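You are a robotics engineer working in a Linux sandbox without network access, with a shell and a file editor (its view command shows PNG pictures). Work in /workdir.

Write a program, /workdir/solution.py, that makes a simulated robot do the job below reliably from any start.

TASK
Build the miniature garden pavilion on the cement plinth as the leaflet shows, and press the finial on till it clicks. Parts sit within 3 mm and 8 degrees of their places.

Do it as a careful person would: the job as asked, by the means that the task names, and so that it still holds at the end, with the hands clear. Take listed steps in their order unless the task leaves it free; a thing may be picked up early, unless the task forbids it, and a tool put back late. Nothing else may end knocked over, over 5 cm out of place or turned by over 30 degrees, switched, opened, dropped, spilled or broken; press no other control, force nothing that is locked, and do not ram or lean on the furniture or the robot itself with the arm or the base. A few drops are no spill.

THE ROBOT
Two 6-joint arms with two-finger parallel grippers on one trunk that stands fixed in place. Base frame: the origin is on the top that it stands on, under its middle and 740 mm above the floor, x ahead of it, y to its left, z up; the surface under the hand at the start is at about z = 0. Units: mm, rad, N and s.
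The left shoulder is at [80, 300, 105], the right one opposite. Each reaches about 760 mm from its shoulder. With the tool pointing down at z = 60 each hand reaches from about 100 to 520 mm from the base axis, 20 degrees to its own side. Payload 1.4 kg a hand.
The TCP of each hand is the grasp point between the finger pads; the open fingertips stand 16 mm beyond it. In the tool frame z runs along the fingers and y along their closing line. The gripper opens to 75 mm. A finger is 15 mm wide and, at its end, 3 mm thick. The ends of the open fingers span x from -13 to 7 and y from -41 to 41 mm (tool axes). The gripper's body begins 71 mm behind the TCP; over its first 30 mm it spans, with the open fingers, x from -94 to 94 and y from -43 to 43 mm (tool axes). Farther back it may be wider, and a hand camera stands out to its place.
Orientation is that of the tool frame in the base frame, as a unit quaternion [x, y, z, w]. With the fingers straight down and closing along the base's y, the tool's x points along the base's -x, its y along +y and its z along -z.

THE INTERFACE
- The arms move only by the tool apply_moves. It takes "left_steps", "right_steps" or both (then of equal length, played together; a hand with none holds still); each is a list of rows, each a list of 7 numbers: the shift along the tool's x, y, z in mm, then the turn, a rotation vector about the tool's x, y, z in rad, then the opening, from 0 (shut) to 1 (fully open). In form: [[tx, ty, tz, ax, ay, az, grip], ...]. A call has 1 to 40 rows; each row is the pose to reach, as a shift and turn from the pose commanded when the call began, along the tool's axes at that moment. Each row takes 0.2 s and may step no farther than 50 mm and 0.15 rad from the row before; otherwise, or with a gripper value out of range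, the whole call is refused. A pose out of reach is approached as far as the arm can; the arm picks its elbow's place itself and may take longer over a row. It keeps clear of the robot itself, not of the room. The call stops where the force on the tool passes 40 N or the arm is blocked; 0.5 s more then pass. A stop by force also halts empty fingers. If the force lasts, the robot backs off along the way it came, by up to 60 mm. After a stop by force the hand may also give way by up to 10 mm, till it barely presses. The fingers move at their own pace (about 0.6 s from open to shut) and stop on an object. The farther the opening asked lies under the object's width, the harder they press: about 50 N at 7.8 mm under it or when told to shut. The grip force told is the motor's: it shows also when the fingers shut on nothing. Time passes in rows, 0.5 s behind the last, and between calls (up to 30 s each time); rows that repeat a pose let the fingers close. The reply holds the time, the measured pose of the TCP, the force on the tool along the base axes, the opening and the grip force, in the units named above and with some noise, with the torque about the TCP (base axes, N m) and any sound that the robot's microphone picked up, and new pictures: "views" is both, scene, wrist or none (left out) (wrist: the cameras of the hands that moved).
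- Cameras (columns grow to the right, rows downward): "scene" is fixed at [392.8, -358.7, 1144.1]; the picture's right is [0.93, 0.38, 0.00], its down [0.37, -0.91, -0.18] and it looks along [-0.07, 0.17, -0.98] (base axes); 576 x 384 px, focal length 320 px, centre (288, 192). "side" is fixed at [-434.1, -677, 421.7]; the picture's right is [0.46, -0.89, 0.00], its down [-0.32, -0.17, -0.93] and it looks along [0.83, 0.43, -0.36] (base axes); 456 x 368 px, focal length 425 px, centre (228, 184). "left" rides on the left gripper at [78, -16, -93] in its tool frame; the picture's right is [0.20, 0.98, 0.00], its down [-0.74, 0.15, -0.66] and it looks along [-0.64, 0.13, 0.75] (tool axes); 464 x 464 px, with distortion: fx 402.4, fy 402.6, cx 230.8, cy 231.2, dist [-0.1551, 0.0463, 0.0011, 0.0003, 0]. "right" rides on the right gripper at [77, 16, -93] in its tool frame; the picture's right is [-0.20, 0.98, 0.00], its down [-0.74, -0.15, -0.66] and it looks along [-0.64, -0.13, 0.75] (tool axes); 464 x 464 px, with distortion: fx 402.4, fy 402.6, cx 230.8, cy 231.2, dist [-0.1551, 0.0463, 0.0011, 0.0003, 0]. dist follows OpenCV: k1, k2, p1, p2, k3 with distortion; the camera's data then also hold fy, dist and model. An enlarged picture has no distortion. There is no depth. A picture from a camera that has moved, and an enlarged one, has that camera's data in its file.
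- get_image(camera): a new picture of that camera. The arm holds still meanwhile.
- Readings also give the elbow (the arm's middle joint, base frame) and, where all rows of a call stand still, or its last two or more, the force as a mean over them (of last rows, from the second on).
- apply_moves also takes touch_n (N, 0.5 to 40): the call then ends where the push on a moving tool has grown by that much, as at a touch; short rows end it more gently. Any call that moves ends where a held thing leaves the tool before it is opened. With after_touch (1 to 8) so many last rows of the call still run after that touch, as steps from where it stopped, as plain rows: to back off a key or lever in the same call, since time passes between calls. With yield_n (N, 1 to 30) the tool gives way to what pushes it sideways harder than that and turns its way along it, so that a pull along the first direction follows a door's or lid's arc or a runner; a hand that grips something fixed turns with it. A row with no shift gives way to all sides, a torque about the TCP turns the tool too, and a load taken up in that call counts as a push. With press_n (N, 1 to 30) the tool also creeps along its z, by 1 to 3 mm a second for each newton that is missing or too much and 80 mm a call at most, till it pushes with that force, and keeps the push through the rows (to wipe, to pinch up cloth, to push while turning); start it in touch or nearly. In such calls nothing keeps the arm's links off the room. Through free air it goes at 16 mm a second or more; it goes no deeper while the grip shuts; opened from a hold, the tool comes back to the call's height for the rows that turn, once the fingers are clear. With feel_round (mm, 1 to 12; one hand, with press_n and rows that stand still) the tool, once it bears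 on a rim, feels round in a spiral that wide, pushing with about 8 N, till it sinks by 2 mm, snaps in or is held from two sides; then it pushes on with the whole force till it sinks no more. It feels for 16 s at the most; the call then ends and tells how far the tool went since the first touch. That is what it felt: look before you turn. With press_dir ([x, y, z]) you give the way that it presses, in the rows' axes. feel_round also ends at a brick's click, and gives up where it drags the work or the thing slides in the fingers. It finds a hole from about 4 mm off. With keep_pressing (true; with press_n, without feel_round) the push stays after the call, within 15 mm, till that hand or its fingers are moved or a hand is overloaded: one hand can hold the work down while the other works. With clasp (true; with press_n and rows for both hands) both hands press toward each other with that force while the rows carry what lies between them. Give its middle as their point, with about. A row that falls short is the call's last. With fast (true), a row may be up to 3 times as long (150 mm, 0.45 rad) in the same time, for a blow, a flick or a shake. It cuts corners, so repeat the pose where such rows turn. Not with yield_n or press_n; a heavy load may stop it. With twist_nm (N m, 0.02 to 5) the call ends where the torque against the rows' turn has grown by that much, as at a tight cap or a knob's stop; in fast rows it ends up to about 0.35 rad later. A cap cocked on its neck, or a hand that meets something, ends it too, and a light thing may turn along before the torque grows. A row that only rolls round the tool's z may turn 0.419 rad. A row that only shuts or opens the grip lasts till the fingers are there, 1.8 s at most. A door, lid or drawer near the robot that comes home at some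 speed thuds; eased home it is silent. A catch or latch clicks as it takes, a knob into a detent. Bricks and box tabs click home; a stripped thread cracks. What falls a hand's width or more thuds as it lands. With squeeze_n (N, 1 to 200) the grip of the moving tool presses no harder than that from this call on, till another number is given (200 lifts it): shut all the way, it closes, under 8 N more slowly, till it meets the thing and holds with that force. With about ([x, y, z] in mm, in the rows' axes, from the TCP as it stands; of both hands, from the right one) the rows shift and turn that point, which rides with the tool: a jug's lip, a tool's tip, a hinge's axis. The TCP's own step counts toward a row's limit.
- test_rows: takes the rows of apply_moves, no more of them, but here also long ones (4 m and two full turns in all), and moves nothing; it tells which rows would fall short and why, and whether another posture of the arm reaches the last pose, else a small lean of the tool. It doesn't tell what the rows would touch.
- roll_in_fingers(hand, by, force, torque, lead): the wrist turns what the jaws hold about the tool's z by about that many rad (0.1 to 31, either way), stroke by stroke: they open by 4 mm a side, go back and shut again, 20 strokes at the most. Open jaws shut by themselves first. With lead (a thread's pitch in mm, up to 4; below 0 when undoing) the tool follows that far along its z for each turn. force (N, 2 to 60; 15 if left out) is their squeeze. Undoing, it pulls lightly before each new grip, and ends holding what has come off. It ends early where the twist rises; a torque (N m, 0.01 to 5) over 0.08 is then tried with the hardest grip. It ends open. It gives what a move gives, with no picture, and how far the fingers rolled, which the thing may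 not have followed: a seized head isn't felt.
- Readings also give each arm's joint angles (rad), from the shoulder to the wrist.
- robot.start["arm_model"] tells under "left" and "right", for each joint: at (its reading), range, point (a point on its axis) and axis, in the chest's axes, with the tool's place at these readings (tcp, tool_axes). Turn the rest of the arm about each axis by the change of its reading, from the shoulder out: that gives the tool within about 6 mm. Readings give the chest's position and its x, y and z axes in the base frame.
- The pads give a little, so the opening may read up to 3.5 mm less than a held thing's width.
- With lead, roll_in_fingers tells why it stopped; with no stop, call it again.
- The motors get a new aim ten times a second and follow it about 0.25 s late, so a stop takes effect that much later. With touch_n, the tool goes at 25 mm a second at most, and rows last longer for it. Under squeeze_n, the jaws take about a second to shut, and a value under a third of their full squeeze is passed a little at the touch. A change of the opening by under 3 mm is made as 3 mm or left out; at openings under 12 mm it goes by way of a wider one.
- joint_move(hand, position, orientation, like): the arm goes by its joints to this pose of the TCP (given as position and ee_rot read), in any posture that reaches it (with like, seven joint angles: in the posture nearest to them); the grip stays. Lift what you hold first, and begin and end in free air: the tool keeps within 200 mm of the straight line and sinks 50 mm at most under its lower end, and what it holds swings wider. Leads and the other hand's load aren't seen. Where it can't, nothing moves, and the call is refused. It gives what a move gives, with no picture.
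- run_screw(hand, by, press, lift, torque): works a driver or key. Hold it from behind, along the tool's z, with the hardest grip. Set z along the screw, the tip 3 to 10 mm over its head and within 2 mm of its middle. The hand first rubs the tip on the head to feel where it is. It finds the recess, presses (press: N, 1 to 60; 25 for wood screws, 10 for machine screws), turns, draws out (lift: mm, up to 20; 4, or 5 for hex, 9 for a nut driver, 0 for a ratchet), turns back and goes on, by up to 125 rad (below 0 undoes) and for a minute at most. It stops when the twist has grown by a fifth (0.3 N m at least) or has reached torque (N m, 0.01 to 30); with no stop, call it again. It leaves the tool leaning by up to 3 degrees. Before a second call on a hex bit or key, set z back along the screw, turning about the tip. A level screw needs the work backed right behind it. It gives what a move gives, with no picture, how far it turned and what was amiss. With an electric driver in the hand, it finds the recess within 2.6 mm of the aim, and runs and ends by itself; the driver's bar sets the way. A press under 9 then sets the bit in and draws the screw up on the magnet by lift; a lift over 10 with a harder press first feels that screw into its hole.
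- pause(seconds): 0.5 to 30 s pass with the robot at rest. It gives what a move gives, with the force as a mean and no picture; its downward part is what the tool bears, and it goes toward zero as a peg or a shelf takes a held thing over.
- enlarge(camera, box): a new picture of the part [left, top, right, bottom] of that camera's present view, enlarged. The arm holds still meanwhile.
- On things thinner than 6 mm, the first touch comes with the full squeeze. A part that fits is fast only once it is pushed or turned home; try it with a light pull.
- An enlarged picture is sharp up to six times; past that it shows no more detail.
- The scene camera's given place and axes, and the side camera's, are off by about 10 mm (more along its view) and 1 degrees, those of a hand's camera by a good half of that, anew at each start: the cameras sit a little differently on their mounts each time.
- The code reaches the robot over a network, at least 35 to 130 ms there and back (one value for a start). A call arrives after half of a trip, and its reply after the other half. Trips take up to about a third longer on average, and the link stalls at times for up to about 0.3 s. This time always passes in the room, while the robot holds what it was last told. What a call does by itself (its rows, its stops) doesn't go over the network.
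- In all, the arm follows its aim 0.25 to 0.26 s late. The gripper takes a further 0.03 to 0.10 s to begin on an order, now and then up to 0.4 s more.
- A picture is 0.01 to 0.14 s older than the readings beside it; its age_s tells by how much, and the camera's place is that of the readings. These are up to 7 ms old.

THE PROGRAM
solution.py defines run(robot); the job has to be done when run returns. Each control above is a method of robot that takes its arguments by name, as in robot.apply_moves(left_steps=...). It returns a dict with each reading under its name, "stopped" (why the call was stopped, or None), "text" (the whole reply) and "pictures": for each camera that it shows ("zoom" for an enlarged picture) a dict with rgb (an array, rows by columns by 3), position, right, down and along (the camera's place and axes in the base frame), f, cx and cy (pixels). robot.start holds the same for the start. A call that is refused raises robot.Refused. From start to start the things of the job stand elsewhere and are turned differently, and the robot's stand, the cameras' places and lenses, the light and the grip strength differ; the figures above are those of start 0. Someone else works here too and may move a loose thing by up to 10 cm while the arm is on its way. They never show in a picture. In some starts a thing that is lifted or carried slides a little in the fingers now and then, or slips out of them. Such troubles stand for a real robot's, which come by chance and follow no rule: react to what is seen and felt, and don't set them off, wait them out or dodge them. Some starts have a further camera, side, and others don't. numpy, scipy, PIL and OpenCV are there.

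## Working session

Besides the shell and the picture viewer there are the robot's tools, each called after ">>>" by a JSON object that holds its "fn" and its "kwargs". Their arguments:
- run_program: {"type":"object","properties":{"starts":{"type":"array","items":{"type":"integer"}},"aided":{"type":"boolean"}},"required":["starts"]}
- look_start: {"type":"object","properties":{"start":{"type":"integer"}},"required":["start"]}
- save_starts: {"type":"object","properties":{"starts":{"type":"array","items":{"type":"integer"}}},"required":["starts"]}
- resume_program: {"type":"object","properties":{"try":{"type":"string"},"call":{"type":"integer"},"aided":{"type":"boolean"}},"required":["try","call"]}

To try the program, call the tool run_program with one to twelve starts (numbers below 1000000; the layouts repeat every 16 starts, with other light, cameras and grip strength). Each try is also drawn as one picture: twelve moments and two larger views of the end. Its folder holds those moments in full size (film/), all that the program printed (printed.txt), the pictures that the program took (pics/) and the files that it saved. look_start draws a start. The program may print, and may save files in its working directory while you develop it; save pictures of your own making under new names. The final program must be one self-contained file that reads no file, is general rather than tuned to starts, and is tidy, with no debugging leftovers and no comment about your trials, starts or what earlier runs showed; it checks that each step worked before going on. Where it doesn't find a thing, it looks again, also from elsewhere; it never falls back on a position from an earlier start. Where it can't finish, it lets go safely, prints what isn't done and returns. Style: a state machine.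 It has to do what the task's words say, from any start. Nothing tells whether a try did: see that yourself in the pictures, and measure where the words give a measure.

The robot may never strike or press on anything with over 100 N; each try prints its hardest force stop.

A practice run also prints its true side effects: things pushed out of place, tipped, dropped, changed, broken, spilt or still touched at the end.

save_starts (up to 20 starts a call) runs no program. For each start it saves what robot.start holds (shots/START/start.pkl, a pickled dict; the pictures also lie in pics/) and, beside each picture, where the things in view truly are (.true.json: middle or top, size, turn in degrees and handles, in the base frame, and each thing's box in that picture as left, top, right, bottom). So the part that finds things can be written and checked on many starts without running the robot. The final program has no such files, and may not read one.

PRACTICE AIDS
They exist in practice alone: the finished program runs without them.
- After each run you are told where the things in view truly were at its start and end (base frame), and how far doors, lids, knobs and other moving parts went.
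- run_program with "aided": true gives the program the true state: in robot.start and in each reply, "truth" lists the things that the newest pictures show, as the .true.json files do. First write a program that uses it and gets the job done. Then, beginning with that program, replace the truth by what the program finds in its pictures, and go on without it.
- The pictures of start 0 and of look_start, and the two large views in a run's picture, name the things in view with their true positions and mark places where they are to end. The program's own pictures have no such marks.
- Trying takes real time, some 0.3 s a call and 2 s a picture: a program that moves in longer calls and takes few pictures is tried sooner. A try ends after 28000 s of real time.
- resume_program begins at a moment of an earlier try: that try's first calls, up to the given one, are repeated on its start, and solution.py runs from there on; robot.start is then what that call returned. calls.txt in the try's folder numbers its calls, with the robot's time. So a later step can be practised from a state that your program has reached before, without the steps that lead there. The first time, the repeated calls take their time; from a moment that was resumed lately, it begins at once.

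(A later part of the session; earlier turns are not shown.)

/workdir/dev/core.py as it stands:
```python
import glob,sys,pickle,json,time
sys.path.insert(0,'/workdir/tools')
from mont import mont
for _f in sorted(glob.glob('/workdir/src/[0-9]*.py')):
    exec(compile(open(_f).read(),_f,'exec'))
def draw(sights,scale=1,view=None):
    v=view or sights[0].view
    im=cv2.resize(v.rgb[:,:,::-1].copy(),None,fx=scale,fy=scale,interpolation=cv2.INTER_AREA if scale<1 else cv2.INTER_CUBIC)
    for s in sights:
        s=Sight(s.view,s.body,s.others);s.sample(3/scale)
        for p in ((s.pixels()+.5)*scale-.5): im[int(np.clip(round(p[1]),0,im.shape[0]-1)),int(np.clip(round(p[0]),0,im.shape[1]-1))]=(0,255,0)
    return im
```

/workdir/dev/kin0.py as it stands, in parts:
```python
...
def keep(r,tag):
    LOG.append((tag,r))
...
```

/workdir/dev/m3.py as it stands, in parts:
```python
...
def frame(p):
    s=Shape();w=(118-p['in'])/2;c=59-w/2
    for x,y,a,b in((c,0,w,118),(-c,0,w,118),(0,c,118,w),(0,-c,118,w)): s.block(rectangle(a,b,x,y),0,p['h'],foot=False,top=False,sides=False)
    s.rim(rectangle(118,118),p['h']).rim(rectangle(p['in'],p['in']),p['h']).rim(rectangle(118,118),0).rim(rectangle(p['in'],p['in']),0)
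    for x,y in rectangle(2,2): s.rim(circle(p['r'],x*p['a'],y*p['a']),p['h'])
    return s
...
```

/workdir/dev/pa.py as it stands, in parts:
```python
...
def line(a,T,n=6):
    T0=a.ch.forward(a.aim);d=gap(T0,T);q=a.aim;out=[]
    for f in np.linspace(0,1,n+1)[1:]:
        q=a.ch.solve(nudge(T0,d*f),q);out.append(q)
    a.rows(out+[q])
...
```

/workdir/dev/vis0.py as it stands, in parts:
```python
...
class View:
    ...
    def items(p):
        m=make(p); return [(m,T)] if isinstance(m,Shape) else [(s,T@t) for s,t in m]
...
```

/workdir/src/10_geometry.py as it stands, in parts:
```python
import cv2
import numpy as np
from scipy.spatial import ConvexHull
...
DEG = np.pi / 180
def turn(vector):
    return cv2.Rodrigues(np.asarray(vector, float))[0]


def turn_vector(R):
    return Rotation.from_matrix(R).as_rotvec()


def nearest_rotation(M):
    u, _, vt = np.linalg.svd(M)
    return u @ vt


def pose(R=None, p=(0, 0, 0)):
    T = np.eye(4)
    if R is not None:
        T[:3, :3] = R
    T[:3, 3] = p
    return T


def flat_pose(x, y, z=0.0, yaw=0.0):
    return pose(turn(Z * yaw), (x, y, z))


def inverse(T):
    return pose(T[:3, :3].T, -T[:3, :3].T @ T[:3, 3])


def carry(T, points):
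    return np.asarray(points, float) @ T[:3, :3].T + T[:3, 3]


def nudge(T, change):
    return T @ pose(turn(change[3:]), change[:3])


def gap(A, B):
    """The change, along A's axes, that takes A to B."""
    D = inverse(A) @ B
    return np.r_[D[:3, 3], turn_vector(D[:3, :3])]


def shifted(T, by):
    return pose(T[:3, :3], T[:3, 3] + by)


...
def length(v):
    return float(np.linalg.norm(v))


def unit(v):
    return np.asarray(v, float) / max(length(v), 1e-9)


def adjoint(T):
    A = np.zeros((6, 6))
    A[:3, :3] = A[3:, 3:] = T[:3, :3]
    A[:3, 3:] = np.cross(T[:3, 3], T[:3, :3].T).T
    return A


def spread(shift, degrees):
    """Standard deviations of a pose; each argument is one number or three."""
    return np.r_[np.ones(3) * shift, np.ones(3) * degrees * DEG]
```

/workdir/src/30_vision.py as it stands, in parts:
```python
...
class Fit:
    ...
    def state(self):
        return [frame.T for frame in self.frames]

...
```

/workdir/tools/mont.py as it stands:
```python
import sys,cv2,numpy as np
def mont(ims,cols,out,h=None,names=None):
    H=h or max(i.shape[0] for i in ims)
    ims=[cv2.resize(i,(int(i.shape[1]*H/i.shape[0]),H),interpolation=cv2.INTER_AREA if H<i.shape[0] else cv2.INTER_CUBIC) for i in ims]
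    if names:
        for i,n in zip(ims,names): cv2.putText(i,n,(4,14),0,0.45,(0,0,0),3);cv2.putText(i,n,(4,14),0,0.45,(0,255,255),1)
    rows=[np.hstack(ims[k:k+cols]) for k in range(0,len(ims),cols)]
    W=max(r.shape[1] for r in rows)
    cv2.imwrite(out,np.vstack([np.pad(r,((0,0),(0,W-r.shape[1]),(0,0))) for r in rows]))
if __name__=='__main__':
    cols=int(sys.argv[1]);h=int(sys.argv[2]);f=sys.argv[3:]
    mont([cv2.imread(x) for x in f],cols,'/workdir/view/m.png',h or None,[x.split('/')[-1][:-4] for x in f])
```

View /workdir/view/m.png

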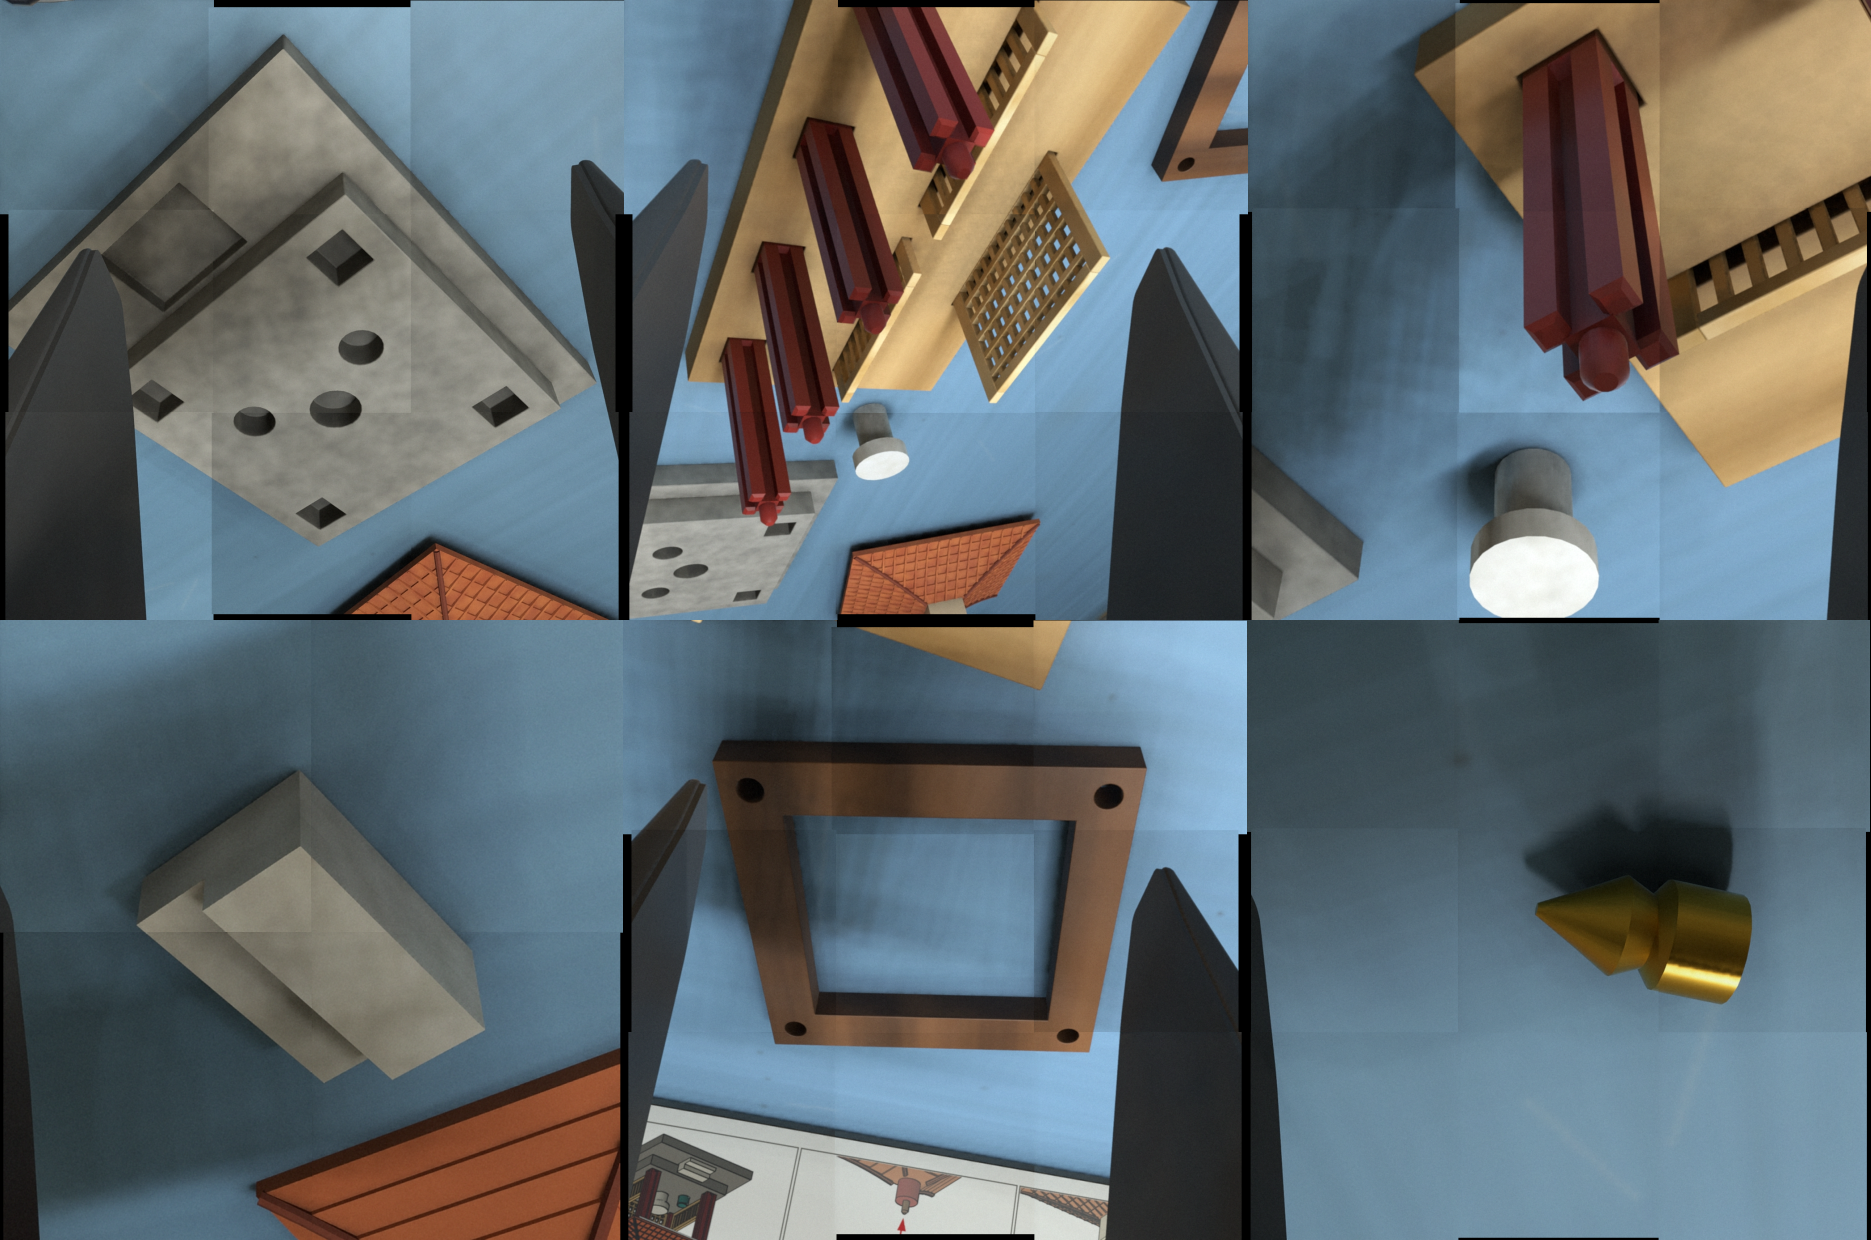

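```bash
cd /workdir; mkdir -p old; cp src/* old/; python3 - <<'E'
s=open('src/10_geometry.py').read()
s=s.replace('''def turn_vector(R):
    return Rotation.from_matrix(R).as_rotvec()
''','''def turn_vector(R):
    return Rotation.from_matrix(R).as_rotvec()


def spin(axis, angles):
    """Rotations about one unit axis, for any array of angles."""
    K, a = np.cross(np.eye(3), axis), np.asarray(angles, float)[..., None, None]
    return np.eye(3) + np.sin(a) * K + (1 - np.cos(a)) * (K @ K)
''')
s=s.replace('''def pose(R=None, p=(0, 0, 0)):
    T = np.eye(4)
    if R is not None:
        T[:3, :3] = R
    T[:3, 3] = p
    return T
''','''def pose(R=np.eye(3), p=(0, 0, 0)):
    T = np.zeros(np.broadcast_shapes(np.shape(R)[:-2], np.shape(p)[:-1]) + (4, 4))
    T[..., :3, :3], T[..., :3, 3], T[..., 3, 3] = R, p, 1
    return T
''')
s=s.replace("return pose(turn(Z * yaw), (x, y, z))","return pose(spin(Z, yaw), (x, y, z))")
s=s.replace("    return np.asarray(points, float) @ T[:3, :3].T + T[:3, 3]\n","""    moved = np.asarray(points, float) @ np.swapaxes(T[..., :3, :3], -1, -2)
    return moved + (T[:3, 3] if T.ndim == 2 else T[..., None, :3, 3])
""")
s=s.replace("return pose(T[:3, :3], T[:3, 3] + by)","return pose(T[..., :3, :3], T[..., :3, 3] + by)")
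s=s.replace('''def adjoint(T):''','''def wrapped(angle):
    return (angle + np.pi) % (2 * np.pi) - np.pi


def adjoint(T):''')
s=s.replace('''    """Standard deviations of a pose; each argument is one number or three."""
    return np.r_[np.ones(3) * shift, np.ones(3) * degrees * DEG]
''','''    """A pose's covariance from standard deviations; each argument is one number or three."""
    return np.diag(np.r_[np.ones(3) * shift, np.ones(3) * degrees * DEG] ** 2)


def in_axes(R, covariance):
    """A covariance given along outer axes, for a frame that is turned by R against them."""
    A = adjoint(pose(R.T))
    return A @ covariance @ A.T
''')
s=s.replace("import cv2\n","from functools import cached_property, lru_cache\n\nimport cv2\n")
open('src/10_geometry.py','w').write(s)
E
cat > src/20_shape.py <<'E'


# ----------------------------------------------------------------------------
# Shapes: convex solids that fill space, and the edges that a camera sees.
# ----------------------------------------------------------------------------

def rectangle(width, depth, x=0.0, y=0.0):
    return np.array([[-1, -1], [1, -1], [1, 1], [-1, 1]]) * [width / 2, depth / 2] + [x, y]


def square(width, x=0.0, y=0.0):
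    return rectangle(width, width, x, y)


def circle(radius, x=0.0, y=0.0, n=32):
    a = np.arange(n) * 2 * np.pi / n
    return np.c_[x + radius * np.cos(a), y + radius * np.sin(a)]


def at_height(outline, z):
    return np.c_[outline, np.full(len(outline), float(z))]


class Shape:
    def __init__(self):
        self.solids, self.lines, self.flanks = [], [], []

    def solid(self, *corners):
        self.solids.append(np.vstack(corners).astype(float))
        return self

    def stroke(self, points):
        self.lines += list(zip(points, points[1:]))
        return self

    def rim(self, outline, z):
        return self.stroke(at_height(np.vstack([outline, outline[:1]]), z))

    def loft(self, low, z0, high, z1, foot=True, top=True, sides=True):
        A, B = at_height(low, z0), at_height(high, z1)
        for outline, z in [(low, z0)] * foot + [(high, z1)] * top:
            self.rim(outline, z)
        self.lines += list(zip(A, B)) * sides
        return self.solid(A, B)

    def block(self, outline, z0, z1, **edges):
        return self.loft(outline, z0, outline, z1, **edges)

    def filler(self, outline, z0, z1):
        return self.block(outline, z0, z1, foot=False, top=False, sides=False)

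    def lathe(self, profile, rims):
        """A body turned about z, from (radius, height) pairs; rims: the pairs that show as circles."""
        for (r0, z0), (r1, z1) in zip(profile, profile[1:]):
            if z1 > z0:
                self.solid(at_height(circle(r0, n=16), z0), at_height(circle(r1, n=16), z1))
                self.flanks.append((r0, z0, r1, z1))
        for k in rims:
            self.rim(circle(profile[k][0]), profile[k][1])
        return self

    @cached_property
    def corners(self):
        return np.vstack(self.solids)

    @cached_property
    def middle(self):
        return (self.corners.min(0) + self.corners.max(0)) / 2

    @cached_property
    def radius(self):
        return np.linalg.norm(self.corners - self.middle, axis=1).max()

    @cached_property
    def faces(self):
        """Each solid's face planes."""
        planes = [ConvexHull(corners).equations for corners in self.solids]
        return [p[np.unique(p.round(3), axis=0, return_index=True)[1]] for p in planes]

    @cached_property
    def _packed(self):
        return np.vstack(self.faces), np.cumsum([0] + [len(f) for f in self.faces[:-1]])

    @cached_property
    def skin(self):
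        """Points spread evenly over the surface."""
        random = np.random.default_rng(0)
        tiles = np.vstack([corners[ConvexHull(corners).simplices] for corners in self.solids])
        area = np.linalg.norm(np.cross(tiles[:, 1] - tiles[:, 0], tiles[:, 2] - tiles[:, 0]), axis=1)
        chosen = tiles[random.choice(len(tiles), 300, p=area / area.sum())]
        return np.einsum("nk,nkj->nj", random.dirichlet(np.ones(3), len(chosen)), chosen)

    def edges(self, eye):
        """The fixed edges, and the outlines of round flanks as seen from eye."""
        lines = list(self.lines)
        away, bearing = max(np.hypot(*eye[:2]), 1e-6), np.arctan2(eye[1], eye[0])
        for r0, z0, r1, z1 in self.flanks:
            cosine = (r0 + (r1 - r0) / (z1 - z0) * (eye[2] - z0)) / away
            for side in (-1, 1) if abs(cosine) < 1 else ():
                a = bearing + side * np.arccos(cosine)
                lines.append(([r0 * np.cos(a), r0 * np.sin(a), z0], [r1 * np.cos(a), r1 * np.sin(a), z1]))
        return np.array(lines, float).reshape(-1, 2, 3)

    def hides(self, points, eye, grow=-0.12):
        planes, first = self._packed
        out = points @ planes[:, :3].T + planes[:, 3] - grow
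        rate = (eye - points) @ planes[:, :3].T + 1e-12
        cross = -out / rate
        enter = np.maximum.reduceat(np.where(rate < 0, cross, 0), first, axis=1)
        leave = np.minimum.reduceat(np.where(rate > 0, cross, 1), first, axis=1)
        return (np.maximum(enter, 0) < np.minimum(leave, 1)).any(1)
E
cat > src/25_parts.py <<'E'


# ----------------------------------------------------------------------------
# The kit, and the leaflet's steps. Each thing's origin is under its middle;
# the plinth's is under the middle of the posts, with the step toward -y.
# ----------------------------------------------------------------------------

CORNERS = square(100)
TIER = 30.0


def plinth_shape():
    shape = Shape().block(rectangle(164, 194, 0, -15), 0, 14.5).block(square(136), 14.5, TIER)
    for x, y in CORNERS:
        shape.rim(square(17, x, y), TIER)
    for radius, x, y in (8.6, -29, -14), (8.6, 29, -14), (10.6, 0, 4):
        shape.rim(circle(radius, x, y), TIER)
    return shape.rim(rectangle(47.6, 33.2, 0, -87.2), 14.5)


def step_shape():
    shape = Shape().filler(rectangle(46, 32), 0, 12).filler(rectangle(46, 16, 0, 8), 12, 20)
    profile = np.array([(-16, 1), (-16, 12), (0, 12), (0, 20), (16, 20), (16, 1), (-16, 1)])
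    ends = [np.c_[np.full(len(profile), x), profile] for x in (-23, 23)]
    shape.lines += list(zip(*ends))[:-1]
    return shape.stroke(ends[0]).stroke(ends[1])


def post_shape():
    shape = Shape().block(square(16), 1, 12, top=False, sides=False).filler(square(14), 0, 1).filler(square(8), 12, 88)
    for x, y in square(2):
        shape.filler(square(5.5, 5.25 * x, 5.25 * y), 12, 91)
        shape.stroke(np.array([(8 * x, 8 * y, 1), (8 * x, 8 * y, 91)]))
        shape.stroke(np.array([(8 * x, 2.5 * y, 12), (8 * x, 2.5 * y, 91), (8 * x, 8 * y, 91),
                               (2.5 * x, 8 * y, 91), (2.5 * x, 8 * y, 12)]))
    return shape.lathe([(3.3, 88), (3.3, 98), (1.7, 100)], [2])


def frame_shape():
    shape = Shape()
    for width in 118, 84:
        shape.rim(square(width), 0).rim(square(width), 12)
        shape.lines += list(zip(at_height(square(width), 0), at_height(square(width), 12)))
    for side in -50.5, 50.5:
        shape.filler(rectangle(118, 17, 0, side), 0, 12).filler(rectangle(17, 118, side, 0), 0, 12)
    for x, y in CORNERS:
        shape.rim(circle(4, x, y, 16), 12)
    return shape


def large_roof_shape():
    shape = Shape().block(square(82.8), 2, 8, top=False).filler(square(79), 0, 2).block(square(156), 8, 12)
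    shape.loft(square(156), 12, square(90), 22, False, False, False).loft(square(90), 22, square(30), 41, False, False, False)
    return shape.block(square(30), 41, 62.6, foot=False).filler(square(27.2), 62.6, 64)


def small_roof_shape():
    shape = Shape().block(square(86), 0, 4).loft(square(86), 4, square(17.6), 25.5, False, False, False)
    return shape.lathe([(8, 25.5), (8, 40), (2.37, 40), (2.37, 47.5), (1.1, 49)], [0, 1])


def finial_shape():
    return Shape().lathe([(7.5, 0), (7.5, 10.4), (4.4, 13.5), (6.5, 16.6), (0.7, 27)], [0, 1, 3])


def leaflet_shape():
    low, high = rectangle(420, 193), rectangle(420, 4, 0, 20)
    face = np.vstack([at_height(low[:2], 0), at_height(high[1::-1], 265), at_height(low[:1], 0)])
    return Shape().solid(at_height(low, 0), at_height(high, 265)).stroke(face)


class Kind:
    """turns: how often it looks the same in a turn about z (ROUND: always).
    holds: where it can be pinched, as (x, y, z, direction across the pinch in degrees, width, cost)."""

    def __init__(self, name, shape, colour, turns, holds=()):
        self.name, self.shape, self.colour, self.turns, self.holds = name, shape, colour, turns, holds

    def equals(self, T):
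        return T @ flat_pose(0, 0, 0, np.arange(self.turns) * 2 * np.pi / self.turns)


ROUND = 24
PLINTH = Kind("plinth", plinth_shape(), "cement", 1)
RACK = Kind("parts holder", Shape().block(rectangle(230, 130), 0, 18), "pine", 1)
LEAFLET = Kind("leaflet", leaflet_shape(), "paper", 1)
STEP = Kind("step block", step_shape(), "stone", 1,
            [(0, 7, z, way, 46, cost) for z, cost in ((12, 0), (15.5, 1)) for way in (90, -90)]
            + [(0, 8, 17.5, way, 16, 2) for way in (0, 180)] + [(0, 0, 8, way, 32, 1) for way in (0, 180)])
STOOL = Kind("drum stool", Shape().lathe([(7.9, 0), (7.9, 24), (6.9, 25)], [0, 1]), "green", ROUND,
             [(0, 0, 16, 0, 15.8, 0), (0, 0, 19.5, 0, 15.8, 0.7)])
TABLE = Kind("miniature table", Shape().lathe([(10, 0), (10, 28), (15.6, 28), (15.6, 37)], [0, 2, 3]), "stone", ROUND,
             [(0, 0, 30, 0, 31.2, 0), (0, 0, 33, 0, 31.2, 0.7)])
POST = Kind("grooved post", post_shape(), "red", 4,
            [(0, 0, z, 0, 16, cost) for z, cost in ((42, 0.3), (58, 0), (76, 0.6))])
SCREEN = Kind("lattice screen", Shape().block(rectangle(90.4, 4), 0, 70), "pine", 2,
              [(x, 0, z, 0, 4, abs(x) / 60 + cost) for x in (-26, 0, 26) for z, cost in ((24, 0.3), (42, 0), (58, 0.2))])
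RAILING = Kind("low railing", Shape().block(rectangle(90.4, 4), 0, 32), "pine", 2,
               [(x, 0, z, 0, 4, abs(x) / 60 + cost) for x in (-26, 0, 26) for z, cost in ((21, 0), (25, 0.3))])
FRAME = Kind("beam frame", frame_shape(), "brown", 4,
             [(0, y, z, 0, 17, cost) for y in (-50.5, 50.5) for z, cost in ((6, 0), (8, 0.4), (9.5, 1.5))])
LARGE_ROOF = Kind("large roof", large_roof_shape(), "orange", 4, [(0, 0, 50, 0, 30, 0), (0, 0, 54, 0, 30, 0.5)])
SMALL_ROOF = Kind("small roof", small_roof_shape(), "orange", 4,
                  [(0, 0, z, way, 16, cost) for z, cost in ((32, 0), (35, 0.6)) for way in range(0, 90, 15)])
FINIAL = Kind("finial", finial_shape(), "gold", ROUND, [(0, 0, 8.5, 0, 15, 0)])


class Place:
    """A part's place on the plinth; depth: how far it sinks from where it first meets its seat."""

    def __init__(self, kind, x, y, z, depth, degrees=0):
        self.kind, self.T, self.depth = kind, flat_pose(x, y, z, degrees * DEG), depth


LEAFLET_STEPS = [
    [Place(STEP, 0, -87.2, 10, 4.5)],
    [Place(STOOL, -29, -14, 22, 8), Place(STOOL, 29, -14, 22, 8)],
    [Place(TABLE, 0, 4, 22, 8)],
    [Place(POST, x, y, 18, 12) for x, y in CORNERS],
    [Place(SCREEN, 0, 50, TIER, 80)],
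    [Place(RAILING, x, 0, TIER, 80, 90) for x in (-50, 50)],
    [Place(FRAME, 0, 0, 110, 8)],
    [Place(LARGE_ROOF, 0, 0, 114, 8)],
    [Place(SMALL_ROOF, 0, 0, 173, 5)],
    [Place(FINIAL, 0, 0, 213, 9)],
]
RACK_SLOTS = ([Place(POST, x, -45, 6, 12) for x in (-90, -30, 30, 90)]
              + [Place(RAILING, x, 5, 6, 12) for x in (-55, 55)] + [Place(SCREEN, 0, 47, 6, 12)])
E
cat > src/30_belief.py <<'E'


# ----------------------------------------------------------------------------
# What is known of all poses: one Kalman filter over a tree of frames.
# ----------------------------------------------------------------------------

class Frame:
    def __init__(self, belief, parent, local, covariance):
        self.belief, self.block = belief, slice(len(belief.cov), len(belief.cov) + 6)
        belief.frames.append(self)
        belief.cov = np.pad(belief.cov, (0, 6))
        self.reset(parent, local, covariance)

    def reset(self, parent, local, covariance):
        self.parent, self.local = parent, local
        self.belief.cov[self.block] = self.belief.cov[:, self.block] = 0
        self.loosen(covariance)

    def loosen(self, covariance):
        self.belief.cov[self.block, self.block] += covariance

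    def change(self, by):
        self.local = nudge(self.local, by)

    def own_rates(self):
        return np.eye(6)

    @property
    def T(self):
        return self.local if self.parent is None else self.parent.T @ self.local

    def rates(self, seen_from=None):
        """How the pose changes with the filter's state."""
        J = np.zeros((6, len(self.belief.cov)))
        J[:, self.block] = self.own_rates()
        if self.parent is not None:
            J += adjoint(inverse(self.local)) @ self.parent.rates()
        if seen_from is not None:
            J -= adjoint(inverse(self.T) @ seen_from.T) @ seen_from.rates()
        return J

    def covariance(self, seen_from=None):
        J = self.rates(seen_from)
        return J @ self.belief.cov @ J.T + 1e-10 * np.eye(6)

    def hang_on(self, parent):
        """From now on the frame moves with another parent."""
        A = np.eye(len(self.belief.cov))
        A[self.block] = self.rates(parent)
        self.belief.cov = A @ self.belief.cov @ A.T
        self.parent, self.local = parent, self.T if parent is None else inverse(parent.T) @ self.T


class Belief:
    def __init__(self):
        self.frames, self.cov = [], np.zeros((0, 0))

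    def learn(self, frame, seen_from, T, information, pull=np.zeros(6), floor=np.zeros((6, 6))):
        """Takes in a measurement of a pose, given as its information and gradient at T, plus a floor of noise."""
        total = np.zeros(len(self.cov))
        for _ in range(3):
            J = frame.rates(seen_from)
            now = frame.T if seen_from is None else inverse(seen_from.T) @ frame.T
            cross = self.cov @ J.T
            gain = cross @ np.linalg.inv(np.eye(6) + information @ (floor + J @ cross))
            step = gain @ (pull + information @ (gap(now, T) + J @ total)) - total
            total += step
            for each in self.frames:
                each.change(step[each.block])
        self.cov = self.cov - gain @ information @ cross.T
        self.cov = (self.cov + self.cov.T) / 2


class Thing(Frame):
    """A thing of the job. place: where it has been built in; known: whether it is where it is believed to be."""

    def __init__(self, belief, kind):
        super().__init__(belief, None, np.eye(4), spread(0, 0))
        self.kind, self.shape, self.place, self.known = kind, kind.shape, None, False

    @property
    def middle(self):
        return carry(self.T, self.shape.middle)
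E
cat > src/40_chain.py <<'E'


# ----------------------------------------------------------------------------
# The arm's build: its joints, and the room that it and its gripper take up.
# ----------------------------------------------------------------------------

JOINTS = [0, 1, 3, 4, 5, 6]
SHOULDER, ELBOW = 1, 2
FULL_GAP = 75.0
PAD = np.array([0.0, 0.0, 12.0])


def tool_axes(heading, tilt):
    """Fingers down with the camera behind, then tilted forward, then turned to this heading."""
    return spin(Z, heading) @ spin(-Y, tilt) @ np.diag([-1.0, 1.0, -1.0])


class Chain:
    """One upright joint, three that swing in one plane and a wrist whose two axes meet."""

    def __init__(self, start, side):
        model = start["arm_model"][side]
        self.limits = np.array(model["range"])[JOINTS]
        self.points = np.array(model["point"])[JOINTS] + start["chest position"]
        self.axes = np.array([unit(a) for a in np.array(model["axis"])[JOINTS]])
        zero = self.links(-np.array(model["at"])[JOINTS])
        tool = zero[5] @ pose(np.array(model["tool_axes"]).T, np.array(model["tcp"]) + start["chest position"])
        self.axes = np.array([T[:3, :3] @ a for T, a in zip(zero, self.axes)]).round()
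        self.points = np.array([carry(T, p) for T, p in zip(zero, self.points)])
        self.points[:, 1] = self.points[0, 1]
        self.points[3:, 0], self.points[4:, 2] = self.points[3:6:2, 0].mean(), self.points[4:, 2].mean()
        self.tool = pose(tool[:3, :3].round(), tool[:3, 3])
        self.base, self.wrist = self.points[0], carry(inverse(self.tool), self.points[5])
        forearm = self.points[3] - self.points[2]
        self.crook = np.arctan2(forearm[0], forearm[2])

    def links(self, q):
        """How each link has moved from where it is with all joints at zero."""
        moved = [np.eye(4)]
        for k, (axis, point) in enumerate(zip(self.axes, self.points)):
            R = spin(axis, q[..., k])
            moved.append(moved[-1] @ pose(R, point - R @ point))
        return np.stack(moved[1:], -3)

    def forward(self, q):
        return self.links(q)[..., 5, :, :] @ self.tool

    def jacobian(self, q):
        """The TCP's shift and turn for each joint, along the base's axes."""
        links = self.links(q)
        axes = np.einsum("kij,kj->ki", links[:, :3, :3], self.axes)
        points = np.einsum("kij,kj->ki", links[:, :3, :3], self.points) + links[:, :3, 3]
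        return np.vstack([np.cross(axes, (links[5] @ self.tool)[:3, 3] - points).T, axes.T])

    def solve(self, T):
        """The joint angles for each pose, limits aside; NaN where it is too far."""
        wrist = T[..., :3, :3] @ self.wrist + T[..., :3, 3] - self.base
        bearing, side = np.arctan2(wrist[..., 1], wrist[..., 0]), self.axes[4, 0]
        M = spin(Z, -bearing) @ T[..., :3, :3] @ self.tool[:3, :3].T
        pitch = np.arctan2(side * M[..., 0, 1], side * M[..., 2, 1])
        upper, fore, last = np.linalg.norm(np.diff(self.points[1:5], axis=0), axis=1)
        shoulder = self.points[1] - self.base
        out = np.hypot(wrist[..., 0], wrist[..., 1]) - shoulder[0] - last * np.sin(pitch)
        up = wrist[..., 2] - shoulder[2] - last * np.cos(pitch)
        cosine = (out ** 2 + up ** 2 - upper ** 2 - fore ** 2) / (2 * upper * fore)
        bend = np.arccos(np.where(np.abs(cosine) < 1, cosine, np.nan))
        lean = np.arctan2(out, up) - np.arctan2(fore * np.sin(bend), upper + fore * np.cos(bend))
        return np.stack([bearing * self.axes[0, 2], lean, bend - self.crook, wrapped(pitch - lean - bend + self.crook),
                         np.arccos(np.clip(M[..., 1, 1], -1, 1)),
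                         np.arctan2(side * M[..., 1, 0], -side * M[..., 1, 2])], -1)

    def strain(self, q):
        """What a posture costs: little in the middle of the joints' ranges, infinity at their ends."""
        room = np.minimum(q - self.limits[:, 0], self.limits[:, 1] - q) / DEG
        room[..., ELBOW] = np.minimum(room[..., ELBOW], (q[..., ELBOW] + self.crook) / DEG / 2 - 4)
        room[..., 4] = room[..., 4] / 3 - 2
        room = np.nan_to_num(room, nan=-1)
        return np.where(room.min(-1) > 3, (12 / np.maximum(room, 3) ** 1.3).sum(-1), np.inf)

    def bones(self, q):
        """Points along the links, from the shoulder to the gripper's motor; the links are 45 mm thick around them."""
        links, P = self.links(q), self.points
        motor = carry(self.tool, self.wrist + Z * 50)
        spans = [(1, P[1], P[2], 7), (2, P[2] - 50 * X, P[3], 8), (3, P[3], P[4] - 30 * X, 3), (5, P[5], motor, 2)]
        return np.concatenate([carry(links[..., k, :, :], np.linspace(a, b, n)) for k, a, b, n in spans], -2)


FINGER_FRONT = np.array([(6.3, 0.0, 16), (6.5, 0.8, -11), (6.4, 2.9, -46), (6.4, 3.6, -58)])
FINGER_OUTSIDE = np.array([(6.3, 2.9, 16), (6.5, 7.5, -11), (6.4, 21.9, -46), (6.4, 27, -58)])
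FINGER_BACK = np.array([(-4.2, 0, 16), (-17.2, 0.1, 2.5), (-52.6, 2.5, -36), (-94, 3.6, -52)])


@lru_cache(maxsize=None)
def gripper_shape(opening):
    """The fingers, with the edges that the hand's own camera sees, and the body behind them."""
    shape = Shape().filler(rectangle(106, max(90, opening + 56), -41, 0), -101, -56)
    for side in -1, 1:
        front, outside, back = [(line + Y * opening / 2) * [1, side, 1] for line in (FINGER_FRONT, FINGER_OUTSIDE, FINGER_BACK)]
        shape.stroke(np.vstack([outside[2::-1], front[:3]])).stroke(np.vstack([front[:1], back[:3]]))
        for k in range(3):
            shape.solid(front[k:k + 2], outside[k:k + 2], back[k:k + 2], back[k:k + 2] + 3 * side * Y)
    return shape


@lru_cache(maxsize=None)
def gripper_cloud(opening, camera_side):
    """Points on the gripper and its camera, and for each the least of Room.MARGINS that it has to keep."""
    def along(line, step):
        return np.vstack([np.linspace(a, b, int(length(b - a) / step) + 2) for a, b in zip(line, line[1:])])

    def box(low, high, counts):
        grid = np.stack(np.meshgrid(*map(np.linspace, low, high, counts)), -1).reshape(-1, 3)
        return grid[((grid == low) | (grid == high)).any(1)]

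    thick = FINGER_BACK + [[0, 3, 0], [0, 5, 0], [0, 14, 0], [0, 22, 0]]
    lines = [FINGER_FRONT, FINGER_OUTSIDE, FINGER_BACK, thick, (FINGER_FRONT + FINGER_BACK) / 2, (FINGER_OUTSIDE + thick) / 2]
    finger = np.vstack([along(line, 7) for line in lines]) + Y * opening / 2
    body = box((-94, -45, -101), (12, 45, -62), (6, 5, 2))
    camera = np.vstack([box((62, -16, -122), (108, 16, -80), (3, 3, 3)), along(np.array([(12, 0, -105), (80, 0, -120)]), 18)])
    points = np.vstack([finger, finger * [1, -1, 1], body, camera + Y * 16 * camera_side])
    return points, (np.arange(len(points)) >= 2 * len(finger)).astype(int)
E
rm src/30_vision.py src/40_arm.py
cat > dev/t_chain.py <<'E'
from core import *
np.set_printoptions(suppress=True,precision=2,linewidth=170)
L=pickle.load(open('../runs/010_start13/log.pkl','rb'));D={e[0]:e for e in L}
C={s:Chain(L[0][1],s) for s in('left','right')}
for s,ch in C.items():
    E=[e[3] for e in L[1:] if len(e)>3];d=[];dq=[]
    for r in E:
        q=np.array(r[s+'_joint angles'])[JOINTS];T=pose(Rotation.from_quat(r[s+'_ee_rot']).as_matrix(),r[s+'_position'])
        d.append(gap(ch.forward(q),T)*[1,1,1,57,57,57]);dq.append(ch.solve(ch.forward(q))-q)
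    print(s,np.mean(d,0),np.std(d,0),np.abs(dq).max(),ch.wrist)
ims=[]
for k in range(4):
    p=D[f'grip{k}'][1];q=D[f'L{k}'][1];R=np.array([p[a] for a in('right','down','along')]).T;cam=pose(R,p['position'])
    cam=nudge(cam,np.array([0,0,-9,0,0,0]));im=cv2.resize(p['rgb'][:,:,::-1],None,fx=2,fy=2)
    def pr(P): Q=carry(inverse(cam),P);return (Q[:,:2]/Q[:,2:]*p['f']+[p['cx'],p['cy']])*2
    T=C['left'].forward(q);P,g=gripper_cloud(75,-1)
    tip=pr(carry(T,[[6,0,16]]))[0]
    for u in pr(carry(T,P)): cv2.circle(im,tuple(u.astype(int).tolist()),1,(0,255,0),-1)
    B=C['left'].bones(q)
    for u,z in zip(pr(B),carry(inverse(cam),B)[:,2]): cv2.circle(im,tuple(u.astype(int).tolist()),int(45*2*p['f']/z),(0,200,255),1)
    ims.append(im[:700])
mont(ims,2,'../view/m.png')
E
cd dev; python3 t_chain.py
```

```text
left [-0.11  0.22 -0.11  0.01 -0.01  0.02] [0.24 0.25 0.2  0.07 0.07 0.06] 0.0002982066334440425 [ -43.98    0.02 -166.26]
right [-0.21 -0.06  0.07  0.01  0.02 -0.01] [0.25 0.2  0.21 0.05 0.07 0.05] 0.0001459443368658775 [ -44.04   -0.02 -166.27]
```

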